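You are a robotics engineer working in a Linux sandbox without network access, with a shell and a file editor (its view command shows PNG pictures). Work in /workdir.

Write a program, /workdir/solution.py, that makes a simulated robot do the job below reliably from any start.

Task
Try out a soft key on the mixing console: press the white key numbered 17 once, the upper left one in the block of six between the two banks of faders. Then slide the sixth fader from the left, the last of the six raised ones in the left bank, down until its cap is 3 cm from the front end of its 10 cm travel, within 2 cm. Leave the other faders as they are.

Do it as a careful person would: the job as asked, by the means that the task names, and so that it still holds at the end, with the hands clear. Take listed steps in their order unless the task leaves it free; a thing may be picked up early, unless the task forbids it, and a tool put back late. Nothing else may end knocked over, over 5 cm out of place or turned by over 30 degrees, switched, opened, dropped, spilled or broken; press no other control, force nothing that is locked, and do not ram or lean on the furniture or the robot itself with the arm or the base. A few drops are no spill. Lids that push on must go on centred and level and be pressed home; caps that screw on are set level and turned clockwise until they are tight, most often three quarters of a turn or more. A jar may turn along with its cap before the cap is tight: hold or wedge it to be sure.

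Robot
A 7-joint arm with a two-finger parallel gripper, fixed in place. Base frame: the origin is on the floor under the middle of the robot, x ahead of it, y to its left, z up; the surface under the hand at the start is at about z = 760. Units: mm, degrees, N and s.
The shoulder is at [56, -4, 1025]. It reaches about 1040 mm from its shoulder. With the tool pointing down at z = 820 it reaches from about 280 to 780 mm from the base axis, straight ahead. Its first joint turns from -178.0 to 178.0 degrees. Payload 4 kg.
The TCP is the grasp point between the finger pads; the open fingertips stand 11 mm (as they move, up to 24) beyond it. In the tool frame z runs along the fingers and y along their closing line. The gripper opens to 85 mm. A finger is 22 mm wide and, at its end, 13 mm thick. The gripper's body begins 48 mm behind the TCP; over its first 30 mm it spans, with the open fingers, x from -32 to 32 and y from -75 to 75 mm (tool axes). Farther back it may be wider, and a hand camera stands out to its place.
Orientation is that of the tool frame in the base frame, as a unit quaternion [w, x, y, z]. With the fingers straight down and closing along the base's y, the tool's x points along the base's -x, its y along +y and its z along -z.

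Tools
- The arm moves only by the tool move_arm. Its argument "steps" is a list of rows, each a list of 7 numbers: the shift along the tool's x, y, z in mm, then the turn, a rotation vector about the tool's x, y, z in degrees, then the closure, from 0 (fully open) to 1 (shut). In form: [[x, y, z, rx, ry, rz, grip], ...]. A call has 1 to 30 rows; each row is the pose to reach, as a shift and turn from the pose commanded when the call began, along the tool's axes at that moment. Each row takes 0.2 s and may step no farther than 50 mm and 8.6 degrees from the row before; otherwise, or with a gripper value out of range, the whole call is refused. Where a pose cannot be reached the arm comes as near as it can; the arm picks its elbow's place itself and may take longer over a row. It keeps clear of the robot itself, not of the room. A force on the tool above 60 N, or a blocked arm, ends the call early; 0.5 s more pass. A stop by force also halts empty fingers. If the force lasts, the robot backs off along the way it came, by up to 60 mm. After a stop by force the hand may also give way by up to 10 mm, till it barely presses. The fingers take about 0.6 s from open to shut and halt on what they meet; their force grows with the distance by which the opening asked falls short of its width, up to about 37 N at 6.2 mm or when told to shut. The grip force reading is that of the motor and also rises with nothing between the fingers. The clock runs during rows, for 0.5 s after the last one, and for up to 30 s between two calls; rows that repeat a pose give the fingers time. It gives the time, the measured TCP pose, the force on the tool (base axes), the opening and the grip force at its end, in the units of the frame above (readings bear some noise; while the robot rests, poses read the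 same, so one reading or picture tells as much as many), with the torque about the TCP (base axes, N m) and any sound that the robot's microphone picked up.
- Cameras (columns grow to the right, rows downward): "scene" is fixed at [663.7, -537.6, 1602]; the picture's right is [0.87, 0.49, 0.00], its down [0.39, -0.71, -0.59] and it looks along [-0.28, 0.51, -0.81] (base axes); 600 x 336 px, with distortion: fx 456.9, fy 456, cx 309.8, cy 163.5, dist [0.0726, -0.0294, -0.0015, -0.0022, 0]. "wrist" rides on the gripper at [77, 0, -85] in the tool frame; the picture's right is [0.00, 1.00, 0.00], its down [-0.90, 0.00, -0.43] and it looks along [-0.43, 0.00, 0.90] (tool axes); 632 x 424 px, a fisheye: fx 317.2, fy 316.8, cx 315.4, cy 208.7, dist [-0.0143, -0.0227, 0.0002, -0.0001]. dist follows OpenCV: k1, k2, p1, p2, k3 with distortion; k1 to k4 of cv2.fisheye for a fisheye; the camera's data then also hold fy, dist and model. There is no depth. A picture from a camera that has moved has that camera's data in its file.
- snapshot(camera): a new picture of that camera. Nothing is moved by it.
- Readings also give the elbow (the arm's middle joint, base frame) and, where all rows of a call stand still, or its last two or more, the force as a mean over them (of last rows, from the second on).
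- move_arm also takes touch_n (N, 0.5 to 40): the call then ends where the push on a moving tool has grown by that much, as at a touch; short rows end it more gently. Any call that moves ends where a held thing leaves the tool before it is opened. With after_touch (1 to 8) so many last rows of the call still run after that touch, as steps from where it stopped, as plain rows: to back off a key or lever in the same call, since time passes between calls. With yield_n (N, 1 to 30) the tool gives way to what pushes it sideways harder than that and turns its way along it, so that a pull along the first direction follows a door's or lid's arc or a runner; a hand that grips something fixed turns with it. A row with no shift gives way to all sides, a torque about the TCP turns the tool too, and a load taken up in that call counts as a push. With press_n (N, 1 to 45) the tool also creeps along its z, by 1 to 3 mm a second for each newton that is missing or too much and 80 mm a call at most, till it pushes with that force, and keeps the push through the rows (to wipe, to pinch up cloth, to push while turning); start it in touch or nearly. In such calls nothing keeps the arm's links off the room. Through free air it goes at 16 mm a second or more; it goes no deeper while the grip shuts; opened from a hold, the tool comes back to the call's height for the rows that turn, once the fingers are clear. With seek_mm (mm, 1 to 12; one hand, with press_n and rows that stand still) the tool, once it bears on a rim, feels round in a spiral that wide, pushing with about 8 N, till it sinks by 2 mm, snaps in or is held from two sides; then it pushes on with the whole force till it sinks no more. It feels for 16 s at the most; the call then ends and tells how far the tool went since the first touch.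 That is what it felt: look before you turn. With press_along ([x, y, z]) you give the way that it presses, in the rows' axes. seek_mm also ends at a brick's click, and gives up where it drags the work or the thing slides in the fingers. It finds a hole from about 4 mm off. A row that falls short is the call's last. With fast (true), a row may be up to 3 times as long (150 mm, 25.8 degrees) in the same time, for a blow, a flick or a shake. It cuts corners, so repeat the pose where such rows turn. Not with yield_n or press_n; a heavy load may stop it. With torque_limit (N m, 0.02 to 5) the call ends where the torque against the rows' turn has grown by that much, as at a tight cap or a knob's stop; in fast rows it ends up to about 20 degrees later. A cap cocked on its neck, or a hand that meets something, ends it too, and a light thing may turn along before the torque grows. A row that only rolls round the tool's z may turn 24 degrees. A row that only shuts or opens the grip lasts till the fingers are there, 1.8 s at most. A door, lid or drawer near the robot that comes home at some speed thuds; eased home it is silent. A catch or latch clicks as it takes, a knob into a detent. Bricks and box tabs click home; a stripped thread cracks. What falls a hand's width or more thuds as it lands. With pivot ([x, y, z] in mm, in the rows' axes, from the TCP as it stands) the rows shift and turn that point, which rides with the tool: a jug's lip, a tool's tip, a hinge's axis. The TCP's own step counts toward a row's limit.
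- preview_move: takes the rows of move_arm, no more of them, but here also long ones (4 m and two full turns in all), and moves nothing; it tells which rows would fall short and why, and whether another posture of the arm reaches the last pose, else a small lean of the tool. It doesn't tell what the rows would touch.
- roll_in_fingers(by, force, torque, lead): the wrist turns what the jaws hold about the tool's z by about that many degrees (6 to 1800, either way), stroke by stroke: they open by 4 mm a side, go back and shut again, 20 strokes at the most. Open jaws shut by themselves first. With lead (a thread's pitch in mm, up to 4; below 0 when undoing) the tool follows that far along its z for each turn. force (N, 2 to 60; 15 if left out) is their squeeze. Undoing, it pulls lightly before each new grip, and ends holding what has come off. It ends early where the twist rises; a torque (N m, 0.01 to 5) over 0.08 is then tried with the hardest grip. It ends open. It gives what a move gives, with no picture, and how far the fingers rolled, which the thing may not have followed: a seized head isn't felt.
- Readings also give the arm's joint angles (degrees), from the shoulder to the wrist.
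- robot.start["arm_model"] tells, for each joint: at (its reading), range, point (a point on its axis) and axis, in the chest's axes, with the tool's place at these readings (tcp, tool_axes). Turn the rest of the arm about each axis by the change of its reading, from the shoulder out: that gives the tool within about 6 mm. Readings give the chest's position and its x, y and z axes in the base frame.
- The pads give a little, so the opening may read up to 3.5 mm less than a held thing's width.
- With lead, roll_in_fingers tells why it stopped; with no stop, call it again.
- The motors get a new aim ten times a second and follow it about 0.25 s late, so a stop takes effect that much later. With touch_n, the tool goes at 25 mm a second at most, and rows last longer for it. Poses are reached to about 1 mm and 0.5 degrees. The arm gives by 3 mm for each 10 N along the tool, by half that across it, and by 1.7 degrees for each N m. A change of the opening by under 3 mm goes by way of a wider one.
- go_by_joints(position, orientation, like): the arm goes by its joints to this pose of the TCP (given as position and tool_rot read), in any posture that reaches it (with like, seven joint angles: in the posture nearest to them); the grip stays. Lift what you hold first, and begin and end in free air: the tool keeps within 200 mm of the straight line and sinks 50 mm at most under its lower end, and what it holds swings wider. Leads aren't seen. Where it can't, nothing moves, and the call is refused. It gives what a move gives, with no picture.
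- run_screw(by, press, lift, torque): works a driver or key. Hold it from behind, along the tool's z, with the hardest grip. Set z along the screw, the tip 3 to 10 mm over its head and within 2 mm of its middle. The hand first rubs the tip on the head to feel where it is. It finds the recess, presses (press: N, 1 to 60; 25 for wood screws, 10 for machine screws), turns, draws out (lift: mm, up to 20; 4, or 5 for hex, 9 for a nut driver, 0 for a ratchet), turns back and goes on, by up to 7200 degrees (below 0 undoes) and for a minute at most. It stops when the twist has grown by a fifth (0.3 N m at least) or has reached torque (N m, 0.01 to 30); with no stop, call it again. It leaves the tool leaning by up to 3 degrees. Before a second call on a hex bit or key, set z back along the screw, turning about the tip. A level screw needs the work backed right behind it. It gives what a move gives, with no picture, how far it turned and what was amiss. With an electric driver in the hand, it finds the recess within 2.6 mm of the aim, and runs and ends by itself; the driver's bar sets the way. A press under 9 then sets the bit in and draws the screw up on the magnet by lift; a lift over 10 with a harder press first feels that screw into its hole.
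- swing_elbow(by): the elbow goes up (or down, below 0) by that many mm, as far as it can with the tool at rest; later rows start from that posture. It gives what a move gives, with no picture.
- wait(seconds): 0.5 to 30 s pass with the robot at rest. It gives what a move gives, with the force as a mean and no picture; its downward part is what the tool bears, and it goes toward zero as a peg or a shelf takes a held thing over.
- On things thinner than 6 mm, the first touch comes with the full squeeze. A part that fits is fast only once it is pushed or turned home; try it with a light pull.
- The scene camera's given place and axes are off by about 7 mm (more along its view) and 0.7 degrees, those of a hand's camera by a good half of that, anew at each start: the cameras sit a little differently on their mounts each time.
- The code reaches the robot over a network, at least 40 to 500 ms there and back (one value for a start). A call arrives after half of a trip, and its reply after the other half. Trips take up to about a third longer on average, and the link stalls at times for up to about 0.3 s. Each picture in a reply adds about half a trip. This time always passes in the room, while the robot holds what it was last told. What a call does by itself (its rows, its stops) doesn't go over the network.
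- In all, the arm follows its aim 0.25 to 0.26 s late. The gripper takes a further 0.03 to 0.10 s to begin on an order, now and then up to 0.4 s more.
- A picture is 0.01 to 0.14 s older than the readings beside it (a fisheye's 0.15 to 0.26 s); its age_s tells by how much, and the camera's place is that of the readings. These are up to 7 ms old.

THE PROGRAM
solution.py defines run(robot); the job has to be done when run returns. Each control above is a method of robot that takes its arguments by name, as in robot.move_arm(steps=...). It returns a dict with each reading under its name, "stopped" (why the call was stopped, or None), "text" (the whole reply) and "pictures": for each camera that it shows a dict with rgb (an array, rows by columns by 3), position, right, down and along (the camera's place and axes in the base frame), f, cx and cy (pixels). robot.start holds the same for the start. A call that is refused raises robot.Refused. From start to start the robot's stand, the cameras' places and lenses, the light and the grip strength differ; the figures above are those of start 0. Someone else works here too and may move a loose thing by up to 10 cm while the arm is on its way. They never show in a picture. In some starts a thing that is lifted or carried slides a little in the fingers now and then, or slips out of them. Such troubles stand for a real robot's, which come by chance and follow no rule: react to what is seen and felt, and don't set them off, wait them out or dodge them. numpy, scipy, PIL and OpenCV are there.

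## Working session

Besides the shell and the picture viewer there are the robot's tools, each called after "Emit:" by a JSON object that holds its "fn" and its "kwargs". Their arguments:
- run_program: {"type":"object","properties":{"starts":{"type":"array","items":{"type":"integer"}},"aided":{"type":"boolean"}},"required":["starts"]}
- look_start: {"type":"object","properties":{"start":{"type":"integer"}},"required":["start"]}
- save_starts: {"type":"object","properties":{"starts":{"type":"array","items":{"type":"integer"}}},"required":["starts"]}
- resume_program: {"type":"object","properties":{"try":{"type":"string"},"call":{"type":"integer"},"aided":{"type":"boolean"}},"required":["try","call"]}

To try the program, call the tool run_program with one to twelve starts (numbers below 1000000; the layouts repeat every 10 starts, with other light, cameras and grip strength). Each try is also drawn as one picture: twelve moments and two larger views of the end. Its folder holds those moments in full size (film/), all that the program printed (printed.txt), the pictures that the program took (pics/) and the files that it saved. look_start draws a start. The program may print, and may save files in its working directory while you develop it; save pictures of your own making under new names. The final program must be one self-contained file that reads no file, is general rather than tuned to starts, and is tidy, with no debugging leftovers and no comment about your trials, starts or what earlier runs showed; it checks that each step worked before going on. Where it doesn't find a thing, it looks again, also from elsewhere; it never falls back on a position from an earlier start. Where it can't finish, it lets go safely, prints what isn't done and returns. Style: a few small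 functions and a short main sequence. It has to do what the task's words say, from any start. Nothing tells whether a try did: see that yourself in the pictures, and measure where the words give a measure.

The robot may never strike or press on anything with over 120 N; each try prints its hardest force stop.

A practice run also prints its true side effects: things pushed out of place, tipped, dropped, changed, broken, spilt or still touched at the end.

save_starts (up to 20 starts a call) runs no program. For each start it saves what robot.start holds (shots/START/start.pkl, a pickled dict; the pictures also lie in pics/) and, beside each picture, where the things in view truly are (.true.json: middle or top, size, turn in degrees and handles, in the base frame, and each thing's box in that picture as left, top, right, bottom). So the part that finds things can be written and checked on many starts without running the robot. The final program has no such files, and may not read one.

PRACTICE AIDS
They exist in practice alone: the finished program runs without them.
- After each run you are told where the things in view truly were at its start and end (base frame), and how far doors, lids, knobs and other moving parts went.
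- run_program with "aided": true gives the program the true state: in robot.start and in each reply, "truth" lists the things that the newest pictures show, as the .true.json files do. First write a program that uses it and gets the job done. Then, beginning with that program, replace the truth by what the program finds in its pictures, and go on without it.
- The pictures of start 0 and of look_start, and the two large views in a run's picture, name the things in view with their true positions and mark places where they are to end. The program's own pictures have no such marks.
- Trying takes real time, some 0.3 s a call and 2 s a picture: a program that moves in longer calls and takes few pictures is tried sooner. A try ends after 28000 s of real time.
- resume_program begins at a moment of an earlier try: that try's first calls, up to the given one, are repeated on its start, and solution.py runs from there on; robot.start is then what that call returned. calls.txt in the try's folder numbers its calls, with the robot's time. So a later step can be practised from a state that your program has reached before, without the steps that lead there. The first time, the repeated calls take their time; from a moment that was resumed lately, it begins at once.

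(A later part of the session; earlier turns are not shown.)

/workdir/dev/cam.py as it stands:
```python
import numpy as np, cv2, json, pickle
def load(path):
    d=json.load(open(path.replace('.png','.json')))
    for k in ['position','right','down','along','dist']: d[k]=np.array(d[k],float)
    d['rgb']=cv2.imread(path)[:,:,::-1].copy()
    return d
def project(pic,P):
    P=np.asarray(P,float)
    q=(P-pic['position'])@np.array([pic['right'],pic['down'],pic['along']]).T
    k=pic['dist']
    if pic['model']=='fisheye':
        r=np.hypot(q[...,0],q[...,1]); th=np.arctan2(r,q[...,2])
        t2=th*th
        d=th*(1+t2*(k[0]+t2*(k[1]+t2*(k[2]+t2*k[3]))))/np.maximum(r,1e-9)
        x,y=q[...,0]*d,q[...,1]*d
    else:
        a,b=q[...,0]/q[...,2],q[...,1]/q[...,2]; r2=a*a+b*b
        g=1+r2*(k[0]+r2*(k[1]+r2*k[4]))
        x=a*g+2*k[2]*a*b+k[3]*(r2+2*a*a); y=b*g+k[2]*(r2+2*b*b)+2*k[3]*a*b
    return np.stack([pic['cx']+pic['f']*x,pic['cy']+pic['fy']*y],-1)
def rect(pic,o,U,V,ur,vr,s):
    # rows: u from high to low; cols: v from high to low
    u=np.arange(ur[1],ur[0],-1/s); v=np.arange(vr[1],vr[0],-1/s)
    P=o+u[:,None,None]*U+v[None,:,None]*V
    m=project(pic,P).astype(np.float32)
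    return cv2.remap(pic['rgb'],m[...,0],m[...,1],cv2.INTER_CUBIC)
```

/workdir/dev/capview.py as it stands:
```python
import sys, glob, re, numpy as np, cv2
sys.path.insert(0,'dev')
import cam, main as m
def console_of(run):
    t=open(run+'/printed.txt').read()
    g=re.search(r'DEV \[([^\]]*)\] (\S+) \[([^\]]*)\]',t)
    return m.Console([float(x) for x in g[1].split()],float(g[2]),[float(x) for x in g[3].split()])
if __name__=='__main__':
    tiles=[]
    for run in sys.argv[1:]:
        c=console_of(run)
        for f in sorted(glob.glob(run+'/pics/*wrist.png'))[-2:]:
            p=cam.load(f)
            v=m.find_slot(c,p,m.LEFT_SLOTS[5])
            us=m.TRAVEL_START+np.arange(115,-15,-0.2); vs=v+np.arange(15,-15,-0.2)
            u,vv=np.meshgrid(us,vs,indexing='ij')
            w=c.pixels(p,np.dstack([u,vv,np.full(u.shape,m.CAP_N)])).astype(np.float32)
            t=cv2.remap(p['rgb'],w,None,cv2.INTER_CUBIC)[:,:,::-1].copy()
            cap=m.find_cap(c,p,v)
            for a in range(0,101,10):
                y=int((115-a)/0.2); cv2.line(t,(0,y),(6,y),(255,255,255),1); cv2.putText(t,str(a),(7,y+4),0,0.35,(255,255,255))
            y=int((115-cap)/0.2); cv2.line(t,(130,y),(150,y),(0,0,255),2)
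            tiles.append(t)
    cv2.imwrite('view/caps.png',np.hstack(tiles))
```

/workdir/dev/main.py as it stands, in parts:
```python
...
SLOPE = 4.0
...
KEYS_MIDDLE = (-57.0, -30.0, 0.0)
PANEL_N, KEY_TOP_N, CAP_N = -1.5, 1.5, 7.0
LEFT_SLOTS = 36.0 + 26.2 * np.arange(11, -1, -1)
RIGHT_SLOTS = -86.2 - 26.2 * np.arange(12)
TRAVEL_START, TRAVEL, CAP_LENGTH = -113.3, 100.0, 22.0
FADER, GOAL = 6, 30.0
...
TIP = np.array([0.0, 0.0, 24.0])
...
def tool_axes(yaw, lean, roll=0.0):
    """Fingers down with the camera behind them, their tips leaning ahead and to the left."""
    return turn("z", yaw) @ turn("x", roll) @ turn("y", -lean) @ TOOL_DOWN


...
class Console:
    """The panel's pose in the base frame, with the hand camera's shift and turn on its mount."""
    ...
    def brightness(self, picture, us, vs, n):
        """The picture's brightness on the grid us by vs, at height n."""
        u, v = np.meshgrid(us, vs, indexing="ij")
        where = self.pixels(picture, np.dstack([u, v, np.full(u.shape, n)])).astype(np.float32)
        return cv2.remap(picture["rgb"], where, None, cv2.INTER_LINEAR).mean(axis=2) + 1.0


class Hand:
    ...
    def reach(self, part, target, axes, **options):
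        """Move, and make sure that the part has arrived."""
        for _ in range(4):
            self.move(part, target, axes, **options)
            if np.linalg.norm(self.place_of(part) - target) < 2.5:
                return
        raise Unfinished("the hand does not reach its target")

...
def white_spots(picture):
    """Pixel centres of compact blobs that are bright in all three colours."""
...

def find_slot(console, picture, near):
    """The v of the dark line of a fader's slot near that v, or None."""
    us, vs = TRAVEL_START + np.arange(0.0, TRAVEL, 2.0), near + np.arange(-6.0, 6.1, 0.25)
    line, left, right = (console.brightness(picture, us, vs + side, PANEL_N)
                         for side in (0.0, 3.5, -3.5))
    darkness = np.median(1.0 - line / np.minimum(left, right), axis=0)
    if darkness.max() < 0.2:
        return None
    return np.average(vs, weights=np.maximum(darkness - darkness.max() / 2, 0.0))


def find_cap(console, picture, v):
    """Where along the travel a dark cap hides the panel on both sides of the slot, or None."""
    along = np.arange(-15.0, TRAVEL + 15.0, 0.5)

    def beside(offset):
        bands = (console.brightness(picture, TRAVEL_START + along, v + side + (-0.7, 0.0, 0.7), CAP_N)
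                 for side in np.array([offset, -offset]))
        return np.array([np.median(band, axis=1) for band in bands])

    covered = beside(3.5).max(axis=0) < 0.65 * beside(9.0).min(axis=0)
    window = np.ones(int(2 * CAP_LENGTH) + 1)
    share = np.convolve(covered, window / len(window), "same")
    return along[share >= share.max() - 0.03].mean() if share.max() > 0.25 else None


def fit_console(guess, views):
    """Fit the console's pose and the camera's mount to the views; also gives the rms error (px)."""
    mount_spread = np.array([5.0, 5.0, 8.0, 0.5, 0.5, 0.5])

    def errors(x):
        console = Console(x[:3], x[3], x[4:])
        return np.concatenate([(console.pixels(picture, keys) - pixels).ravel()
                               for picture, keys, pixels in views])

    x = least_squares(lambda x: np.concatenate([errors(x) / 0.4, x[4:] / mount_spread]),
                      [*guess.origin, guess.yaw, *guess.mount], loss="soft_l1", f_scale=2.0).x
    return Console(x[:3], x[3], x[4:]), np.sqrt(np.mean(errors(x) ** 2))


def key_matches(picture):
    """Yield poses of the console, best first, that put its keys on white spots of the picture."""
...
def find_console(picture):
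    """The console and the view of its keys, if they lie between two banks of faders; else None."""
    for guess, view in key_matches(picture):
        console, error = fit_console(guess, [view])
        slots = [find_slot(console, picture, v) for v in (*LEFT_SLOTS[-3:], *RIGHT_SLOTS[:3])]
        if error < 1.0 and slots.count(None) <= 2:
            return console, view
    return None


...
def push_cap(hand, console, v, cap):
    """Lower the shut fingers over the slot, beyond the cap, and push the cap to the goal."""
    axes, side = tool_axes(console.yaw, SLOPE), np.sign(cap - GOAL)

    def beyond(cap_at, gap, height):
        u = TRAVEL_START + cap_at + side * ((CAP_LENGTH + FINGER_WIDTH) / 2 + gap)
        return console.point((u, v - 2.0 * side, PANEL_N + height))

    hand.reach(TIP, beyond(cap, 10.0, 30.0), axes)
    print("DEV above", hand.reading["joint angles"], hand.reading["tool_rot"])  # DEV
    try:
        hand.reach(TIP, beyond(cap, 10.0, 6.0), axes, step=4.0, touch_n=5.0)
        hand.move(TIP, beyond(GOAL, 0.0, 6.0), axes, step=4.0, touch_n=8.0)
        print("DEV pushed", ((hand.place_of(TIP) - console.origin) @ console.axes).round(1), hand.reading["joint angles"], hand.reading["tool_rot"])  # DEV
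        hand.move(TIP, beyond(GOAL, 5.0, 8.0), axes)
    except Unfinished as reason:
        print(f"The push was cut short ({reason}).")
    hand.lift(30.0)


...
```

```bash
cd /workdir && python3 -c "
import json,glob
for f in glob.glob('shots/1/pics/*scene*.true.json'):
    d=json.load(open(f))
    L=d if isinstance(d,list) else d.get('things',d)
    for t in L:
        s=json.dumps(t)
        if 'six_fader' in s or 'six fader' in s or 'seventeen' in s or 'six_solo' in s or 'six solo' in s: print(s)
"; for s in 6 11 14; do echo == $s; cat runs/015_start$s/printed.txt; done
```

```text
{"name": "soft seventeen key", "centre": [679.0, -112.0, 845.0], "handles": [[679.0, -112.0, 847.0]], "moves": "slides", "axis": [0.07, 0.0, -1.0], "now": -0.0, "shut_open": [0.0, 2.0], "box": [390, 293, 397, 300]}
{"name": "strip six fader", "centre": [636.0, 82.0, 847.0], "handles": [[636.0, 82.0, 849.0]], "moves": "slides", "axis": [1.0, 0.0, 0.07], "now": 70.5, "shut_open": [0.0, 100.0], "box": [424, 203, 438, 215]}
{"name": "strip seventeen fader", "centre": [566.0, -303.0, 842.0], "handles": [[566.0, -303.0, 844.0]], "moves": "slides", "axis": [1.0, 0.0, 0.07], "now": -0.0, "shut_open": [0.0, 100.0]}
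== 6
DEV [ 678.3 -210.6  845.6] 0.18 [ 1.6  3.  -7.5 -0.3  0.1  0.1] 0.16 4 [-30.3, 46.7, -11.3, 48.2, 0.3, 87.4, -77.3]
DEV shine [226. 225. 225. 223. 223. 222.] tip [[293.2, 230.1], [323.8, 230.1]]
DEV hover [ 0.9 -1.4 12.6] [-28.7, 46.1, -1.7, 71.5, -23.1, 51.9, -141.5]
DEV clicks 1 None
DEV shine [ 98. 223. 223. 221. 221. 219.] tip [[293.3, 229.9], [323.9, 229.9]]
DEV fader 193.1 70.0
DEV above [3.6, 44.0, 11.7, 69.1, -9.6, 63.7, -171.2] [0.036, -0.003, 0.999, 0.002]
DEV pushed [-60.8 190.6   1.7] [9.0, 40.7, 19.5, 83.5, -15.9, 54.6, -165.5] [0.034, 0.0, 0.999, 0.0]
DEV fader 193.5 27.75
Done: key 17 pressed once, fader 6 at 28 mm.
== 11
DEV [ 677.5 -110.5  845.5] 0.29 [-1.   0.8  4.3 -0.   0.3  0.1] 0.12 3 [-7.1, 45.1, 13.4, 50.3, -9.2, 85.3, -147.4]
DEV shine [191. 191. 191. 191. 191. 191.] tip [[298.7, 240.2], [332.1, 240.1]]
DEV hover [-0.5  0.5 11.1] [-16.7, 41.1, 3.4, 82.3, -28.7, 44.5, -144.5]
DEV clicks 1 None
DEV shine [ 92. 210. 210. 210. 210. 210.] tip [[297.9, 240.5], [331.2, 240.4]]
DEV fader 193.2 70.0
DEV above [19.0, 45.6, 22.8, 68.0, -17.6, 65.8, -175.7] [0.033, -0.005, 0.999, 0.001]
DEV pushed [-61.9 192.1   4.8] [28.1, 43.1, 34.5, 83.2, -26.8, 57.7, -168.0] [0.037, -0.001, 0.999, -0.002]
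DEV fader 193.0 27.5
Done: key 17 pressed once, fader 6 at 28 mm.
== 14
DEV [ 678.  -110.7  845.4] -0.24 [ 0.7  0.9  0.5  0.2 -0.  -0.1] 0.14 3 [-7.8, 45.3, 12.0, 50.4, -8.7, 85.0, -148.3]
DEV shine [204. 205. 204. 205. 204. 205.] tip [[295.2, 239.8], [327.7, 239.9]]
DEV hover [-0.1  1.3 12.2] [-16.1, 40.9, 4.0, 82.4, -28.8, 44.4, -144.8]
DEV clicks 1 None
DEV shine [ 96. 220. 219. 220. 219. 220.] tip [[294.3, 240.9], [326.7, 241.0]]
DEV fader 193.0 69.5
DEV above [20.2, 46.0, 25.7, 67.7, -19.9, 66.5, -175.1] [0.033, 0.003, 0.999, 0.002]
DEV pushed [-62.1 191.    4.4] [28.7, 43.9, 36.5, 82.5, -28.9, 58.9, -166.7] [0.034, 0.003, 0.999, 0.002]
DEV fader 193.2 28.0
Done: key 17 pressed once, fader 6 at 28 mm.
```

```bash
cd /workdir && python3 - <<'EOF'
import re
s=open('dev/main.py').read()
old=s[s.index('def find_cap('):s.index('def fit_console(')]
new='''def find_cap(console, picture, v):
    """Where along the travel a cap hides the dark line of the slot at v, or None."""
    along = np.arange(-5.0, TRAVEL + 0.1, 0.5)
    hidden = slot_darkness(console, picture, along, v + np.array([-0.5, 0.0, 0.5])).mean(axis=1) < 0.3
    window = np.ones(int(2 * CAP_LENGTH) + 1)
    share = np.convolve(hidden, window / len(window), "same")
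    if share.max() < 0.55 or hidden.mean() > 0.35:
        return None
    return along[share >= share.max() - 0.03].mean()


'''
s=s.replace(old,new)
old=s[s.index('def find_slot('):s.index('def find_cap(')]
new='''def slot_darkness(console, picture, along, vs):
    """By what share each place, along the travel and across it, is darker than both its sides."""
    line, left, right = (console.brightness(picture, TRAVEL_START + along, vs + side, PANEL_N)
                         for side in (0.0, 3.5, -3.5))
    return 1.0 - line / np.minimum(left, right)


def find_slot(console, picture, near):
    """The v of the dark line of a fader's slot near that v, or None."""
    vs = near + np.arange(-6.0, 6.1, 0.25)
    darkness = np.median(slot_darkness(console, picture, np.arange(0.0, TRAVEL, 2.0), vs), axis=0)
    if darkness.max() < 0.2:
        return None
    return np.average(vs, weights=np.maximum(darkness - darkness.max() / 2, 0.0))


'''
s=s.replace(old,new)
s=s.replace("PANEL_N, KEY_TOP_N, CAP_N = -1.5, 1.5, 7.0","PANEL_N, KEY_TOP_N = -1.5, 1.5")
s=s.replace("hand.reach(TIP, beyond(cap, 10.0, 30.0), axes)","hand.reach(TIP, beyond(cap, 12.0, 30.0), axes)")
s=s.replace("hand.reach(TIP, beyond(cap, 10.0, 6.0), axes,","hand.reach(TIP, beyond(cap, 12.0, 6.0), axes,")
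s=s.replace("beyond(GOAL, 0.0, 6.0)","beyond(GOAL, 2.0, 6.0)").replace("beyond(GOAL, 5.0, 8.0)","beyond(GOAL, 7.0, 8.0)")
open('dev/main.py','w').write(s)
EOF
sed -i 's/m.CAP_N/7.0/' dev/capview.py
cat > dev/captest2.py <<'EOF'
import sys, glob, numpy as np
sys.path.insert(0,'dev')
import cam, main as m
from capview import console_of
for run in sys.argv[1:]:
    c=console_of(run)
    for f in sorted(glob.glob(run+'/pics/*wrist.png'))[1:]:
        p=cam.load(f)
        out=[]
        for k in range(2,9):
            v=m.find_slot(c,p,m.LEFT_SLOTS[k])
            out.append(None if v is None else m.find_cap(c,p,v))
        r=m.find_console(p)
        print(f[5:],[None if o is None else float(o) for o in out], r and len(r[1][1]))
EOF
python3 dev/captest2.py runs/015_start9 runs/015_start6 runs/015_start11 runs/015_start14
python3 -c "
import pickle
d=pickle.load(open('shots/1/start.pkl','rb'))
print([j['range'] for j in (d['arm_model']['joints'] if 'joints' in d['arm_model'] else d['arm_model'])])"
```

```text
015_start9/pics/004_wrist.png [73.75, 75.25, 75.5, 75.0, 4.5, 5.0, 5.0] 9
015_start9/pics/006_wrist.png [None, None, None, 74.25, 4.25, 4.5, 4.5] 9
015_start9/pics/009_wrist.png [None, None, None, None, None, None, None] 10
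015_start9/pics/011_wrist.png [73.0, 70.0, 72.25, 72.25, None, None, 2.0] 10
015_start9/pics/014_wrist.png [None, 72.0, 72.25, 72.25, None, None, None] 8
015_start9/pics/021_wrist.png [None, 71.5, 72.25, 72.25, None, None, None] None
015_start9/pics/024_wrist.png [72.5, 70.75, 72.5, 73.25, 2.25, 2.25, 2.5] None
015_start9/pics/034_wrist.png [73.0, 71.0, 73.0, 28.75, 2.25, 2.25, 2.5] None
015_start6/pics/004_wrist.png [75.5, 73.25, 75.75, 77.25, 4.75, 6.5, 5.5] 9
015_start6/pics/006_wrist.png [None, None, None, 75.5, 4.5, 4.5, 4.5] 10
015_start6/pics/009_wrist.png [None, None, None, None, None, None, None] None
015_start6/pics/011_wrist.png [72.5, 70.25, 71.75, 72.0, None, None, 1.25] 10
015_start6/pics/014_wrist.png [None, None, 73.75, 73.25, None, None, None] 10
015_start6/pics/016_wrist.png [None, None, None, None, None, None, None] 10
015_start6/pics/019_wrist.png [None, 70.75, 71.25, 71.5, None, None, 2.25] None
015_start6/pics/026_wrist.png [None, 71.25, 71.75, 72.0, None, None, 2.5] None
015_start6/pics/029_wrist.png [76.75, 72.0, 74.0, 73.5, 3.0, 3.25, 3.25] 10
015_start6/pics/039_wrist.png [74.5, 71.75, 74.75, 28.5, 3.0, 3.25, 3.25] 10
015_start11/pics/004_wrist.png [None, None, 72.0, 76.75, 4.75, 4.25, 4.25] 9
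015_start11/pics/006_wrist.png [75.0, 76.0, 74.0, 75.5, 4.25, 4.5, 4.5] 9
015_start11/pics/009_wrist.png [None, None, None, None, None, None, None] 10
015_start11/pics/012_wrist.png [73.0, 70.5, 72.25, 73.5, None, None, 3.0] 10
015_start11/pics/014_wrist.png [None, None, 72.0, 72.25, None, None, 2.5] None
015_start11/pics/022_wrist.png [None, None, 71.75, 71.25, None, None, 2.5] None
015_start11/pics/024_wrist.png [75.0, 72.5, 74.25, 74.25, 3.25, 3.5, 3.75] None
015_start11/pics/033_wrist.png [75.0, 72.75, 74.25, 28.75, 3.25, 3.5, 3.75] None
015_start14/pics/004_wrist.png [None, None, 72.5, 73.0, 4.0, 4.25, 4.5] 9
015_start14/pics/006_wrist.png [None, None, 76.5, 76.0, 4.5, 4.5, 4.5] 10
015_start14/pics/009_wrist.png [None, None, None, None, None, None, None] 10
015_start14/pics/011_wrist.png [73.25, 70.5, 71.75, 72.0, None, None, 2.5] 10
015_start14/pics/014_wrist.png [None, 71.0, 72.0, 72.0, 2.25, None, 2.25] None
015_start14/pics/021_wrist.png [None, 71.25, 71.75, 71.75, None, None, None] None
015_start14/pics/024_wrist.png [72.75, 70.5, 72.75, 72.5, 2.25, 2.5, 2.5] None
015_start14/pics/032_wrist.png [73.25, 70.75, 72.75, 28.5, 2.25, 2.5, 2.5] 10Traceback (most recent call last):
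  File "<string>", line 4, in <module>
    print([j['range'] for j in (d['arm_model']['joints'] if 'joints' in d['arm_model'] else d['arm_model'])])
           ~^^^^^^^^^
TypeError: string indices must be integers, not 'str'
```

```bash
cd /workdir && python3 - <<'EOF'
import sys, numpy as np, cv2
sys.path.insert(0,'dev')
import cam, main as m
tiles=[]
for f in ['runs/015_start6/pics/009_wrist.png','runs/015_start9/pics/009_wrist.png']:
    p=cam.load(f)
    im=p['rgb'][:,:,::-1].copy()
    for x,y in m.white_spots(p): cv2.circle(im,(int(round(x)),int(round(y))),2,(0,0,255),-1)
    tiles.append(im)
    for guess,view in m.key_matches(p):
        c,e=m.fit_console(guess,[view])
        print(f,len(view[1]),round(e,2),c.origin.round(1),[m.find_slot(c,p,v) for v in (*m.LEFT_SLOTS[-3:],*m.RIGHT_SLOTS[:3])])
cv2.imwrite('view/miss.png',np.hstack(tiles))
import pickle
d=pickle.load(open('shots/1/start.pkl','rb'))
print(str(d['arm_model'])[:1500])
EOF
```

```text
runs/015_start6/pics/009_wrist.png 10 0.12 [ 680.2 -210.5  836.8] [None, np.float64(61.69355543289947), np.float64(36.26883796350862), np.float64(-86.77646558126918), None, None]
runs/015_start9/pics/009_wrist.png 10 0.12 [ 683.3 -208.3  841.9] [np.float64(87.44877316667694), np.float64(62.415654135747616), np.float64(36.2348704190907), np.float64(-86.75861281328359), np.float64(-112.21034179927906), None]
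{'at': [-40.95, 13.84, 4.48, 80.55, -1.07, 85.65, -134.62], 'range': [[-175.0, 175.0], [-126.0, 126.0], [-175.0, 175.0], [2.0, 145.0], [-175.0, 175.0], [-117.0, 117.0], [-175.0, 175.0]], 'point': [[60.0, 0.0, -128.4], [56.5, -4.1, 0.0], [90.3, -41.9, 204.3], [132.9, -70.4, 408.4], [283.3, -213.8, 392.5], [357.7, -288.9, 384.4], [357.8, -288.8, 217.0]], 'axis': [[0.0, 0.0, 1.0], [0.6554, 0.7553, 0.0], [-0.1807, 0.1568, -0.971], [0.7107, 0.7032, -0.0187], [-0.7003, 0.7098, 0.0759], [0.7119, 0.7023, -0.0001], [0.0, 0.0001, 1.0]], 'slides': [False, False, False, False, False, False, False], 'tcp': [357.8, -288.8, 74.9], 'tool_axes': [[-1.0, 0.0001, 0.0], [0.0001, 1.0, -0.0001], [0.0, -0.0001, -1.0]]}
```

View /workdir/view/miss.png

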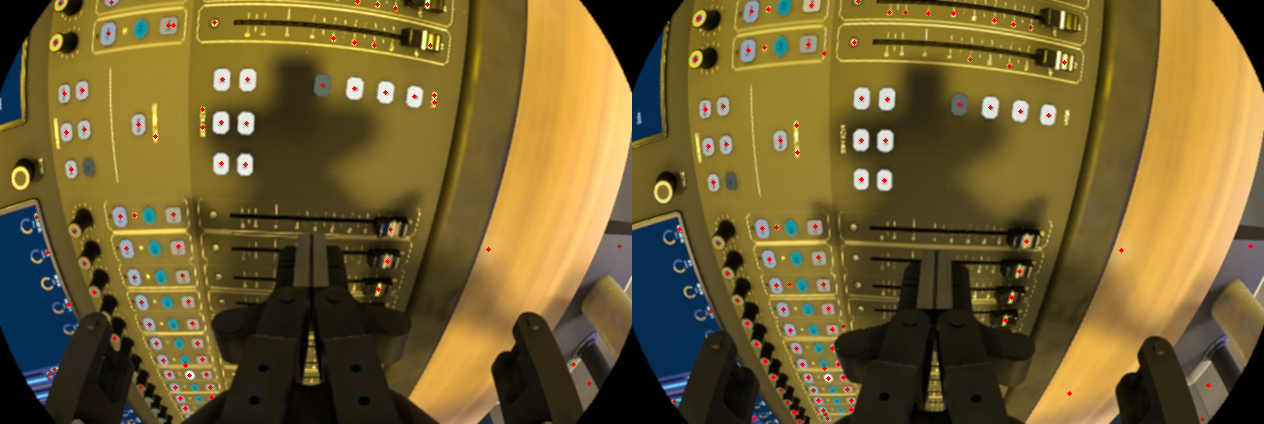

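```bash
cd /workdir && python3 - <<'EOF'
s=open('dev/main.py').read()
old='''        slots = [find_slot(console, picture, v) for v in (*LEFT_SLOTS[-3:], *RIGHT_SLOTS[:3])]
        if error < 1.0 and slots.count(None) <= 2:
'''
new='''        banks_seen = [any(find_slot(console, picture, v) is not None for v in bank)
                      for bank in (LEFT_SLOTS[-2:], RIGHT_SLOTS[:2])]
        if error < 1.0 and all(banks_seen):
'''
assert old in s
s=s.replace(old,new)
old='axes, side = tool_axes(console.yaw, SLOPE), np.sign(cap - GOAL)'
new='axes, side = console.axes @ tool_axes(10.0, 0.0), np.sign(cap - GOAL)'
assert old in s
s=s.replace(old,new)
open('dev/main.py','w').write(s)
EOF
cat > dev/falsetest.py <<'EOF'
import sys, glob, numpy as np
sys.path.insert(0,'dev')
import cam, main as m
from multiprocessing import Pool
def one(f):
    p=cam.load(f)
    r=m.find_console(p)
    return f, None if r is None else (r[0].origin, r[0].yaw)
fs=sorted(glob.glob('runs/*/pics/*wrist.png')+glob.glob('shots/*/pics/*wrist.png'))
res=Pool(4).map(one,fs)
n=0
for f,r in res:
    if r is None: continue
    n+=1
    o,yaw=r
    d=min(np.linalg.norm(o-(679,y,845)) for y in (-212,-162,-112))
    if d>18 or abs(yaw)>3: print(f,o.round(),round(yaw,1))
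print(len(fs),n)
print(np.allclose(m.Console((0,0,0),0).axes@m.tool_axes(0,0), m.tool_axes(0,m.SLOPE)))
EOF
time python3 dev/falsetest.py
```

```text
166 110
True
real	0m11.652s
user	0m20.083s
sys	0m0.958s
```

```bash
cd /workdir && cp dev/main.py solution.py
```

```text
(no output)
```

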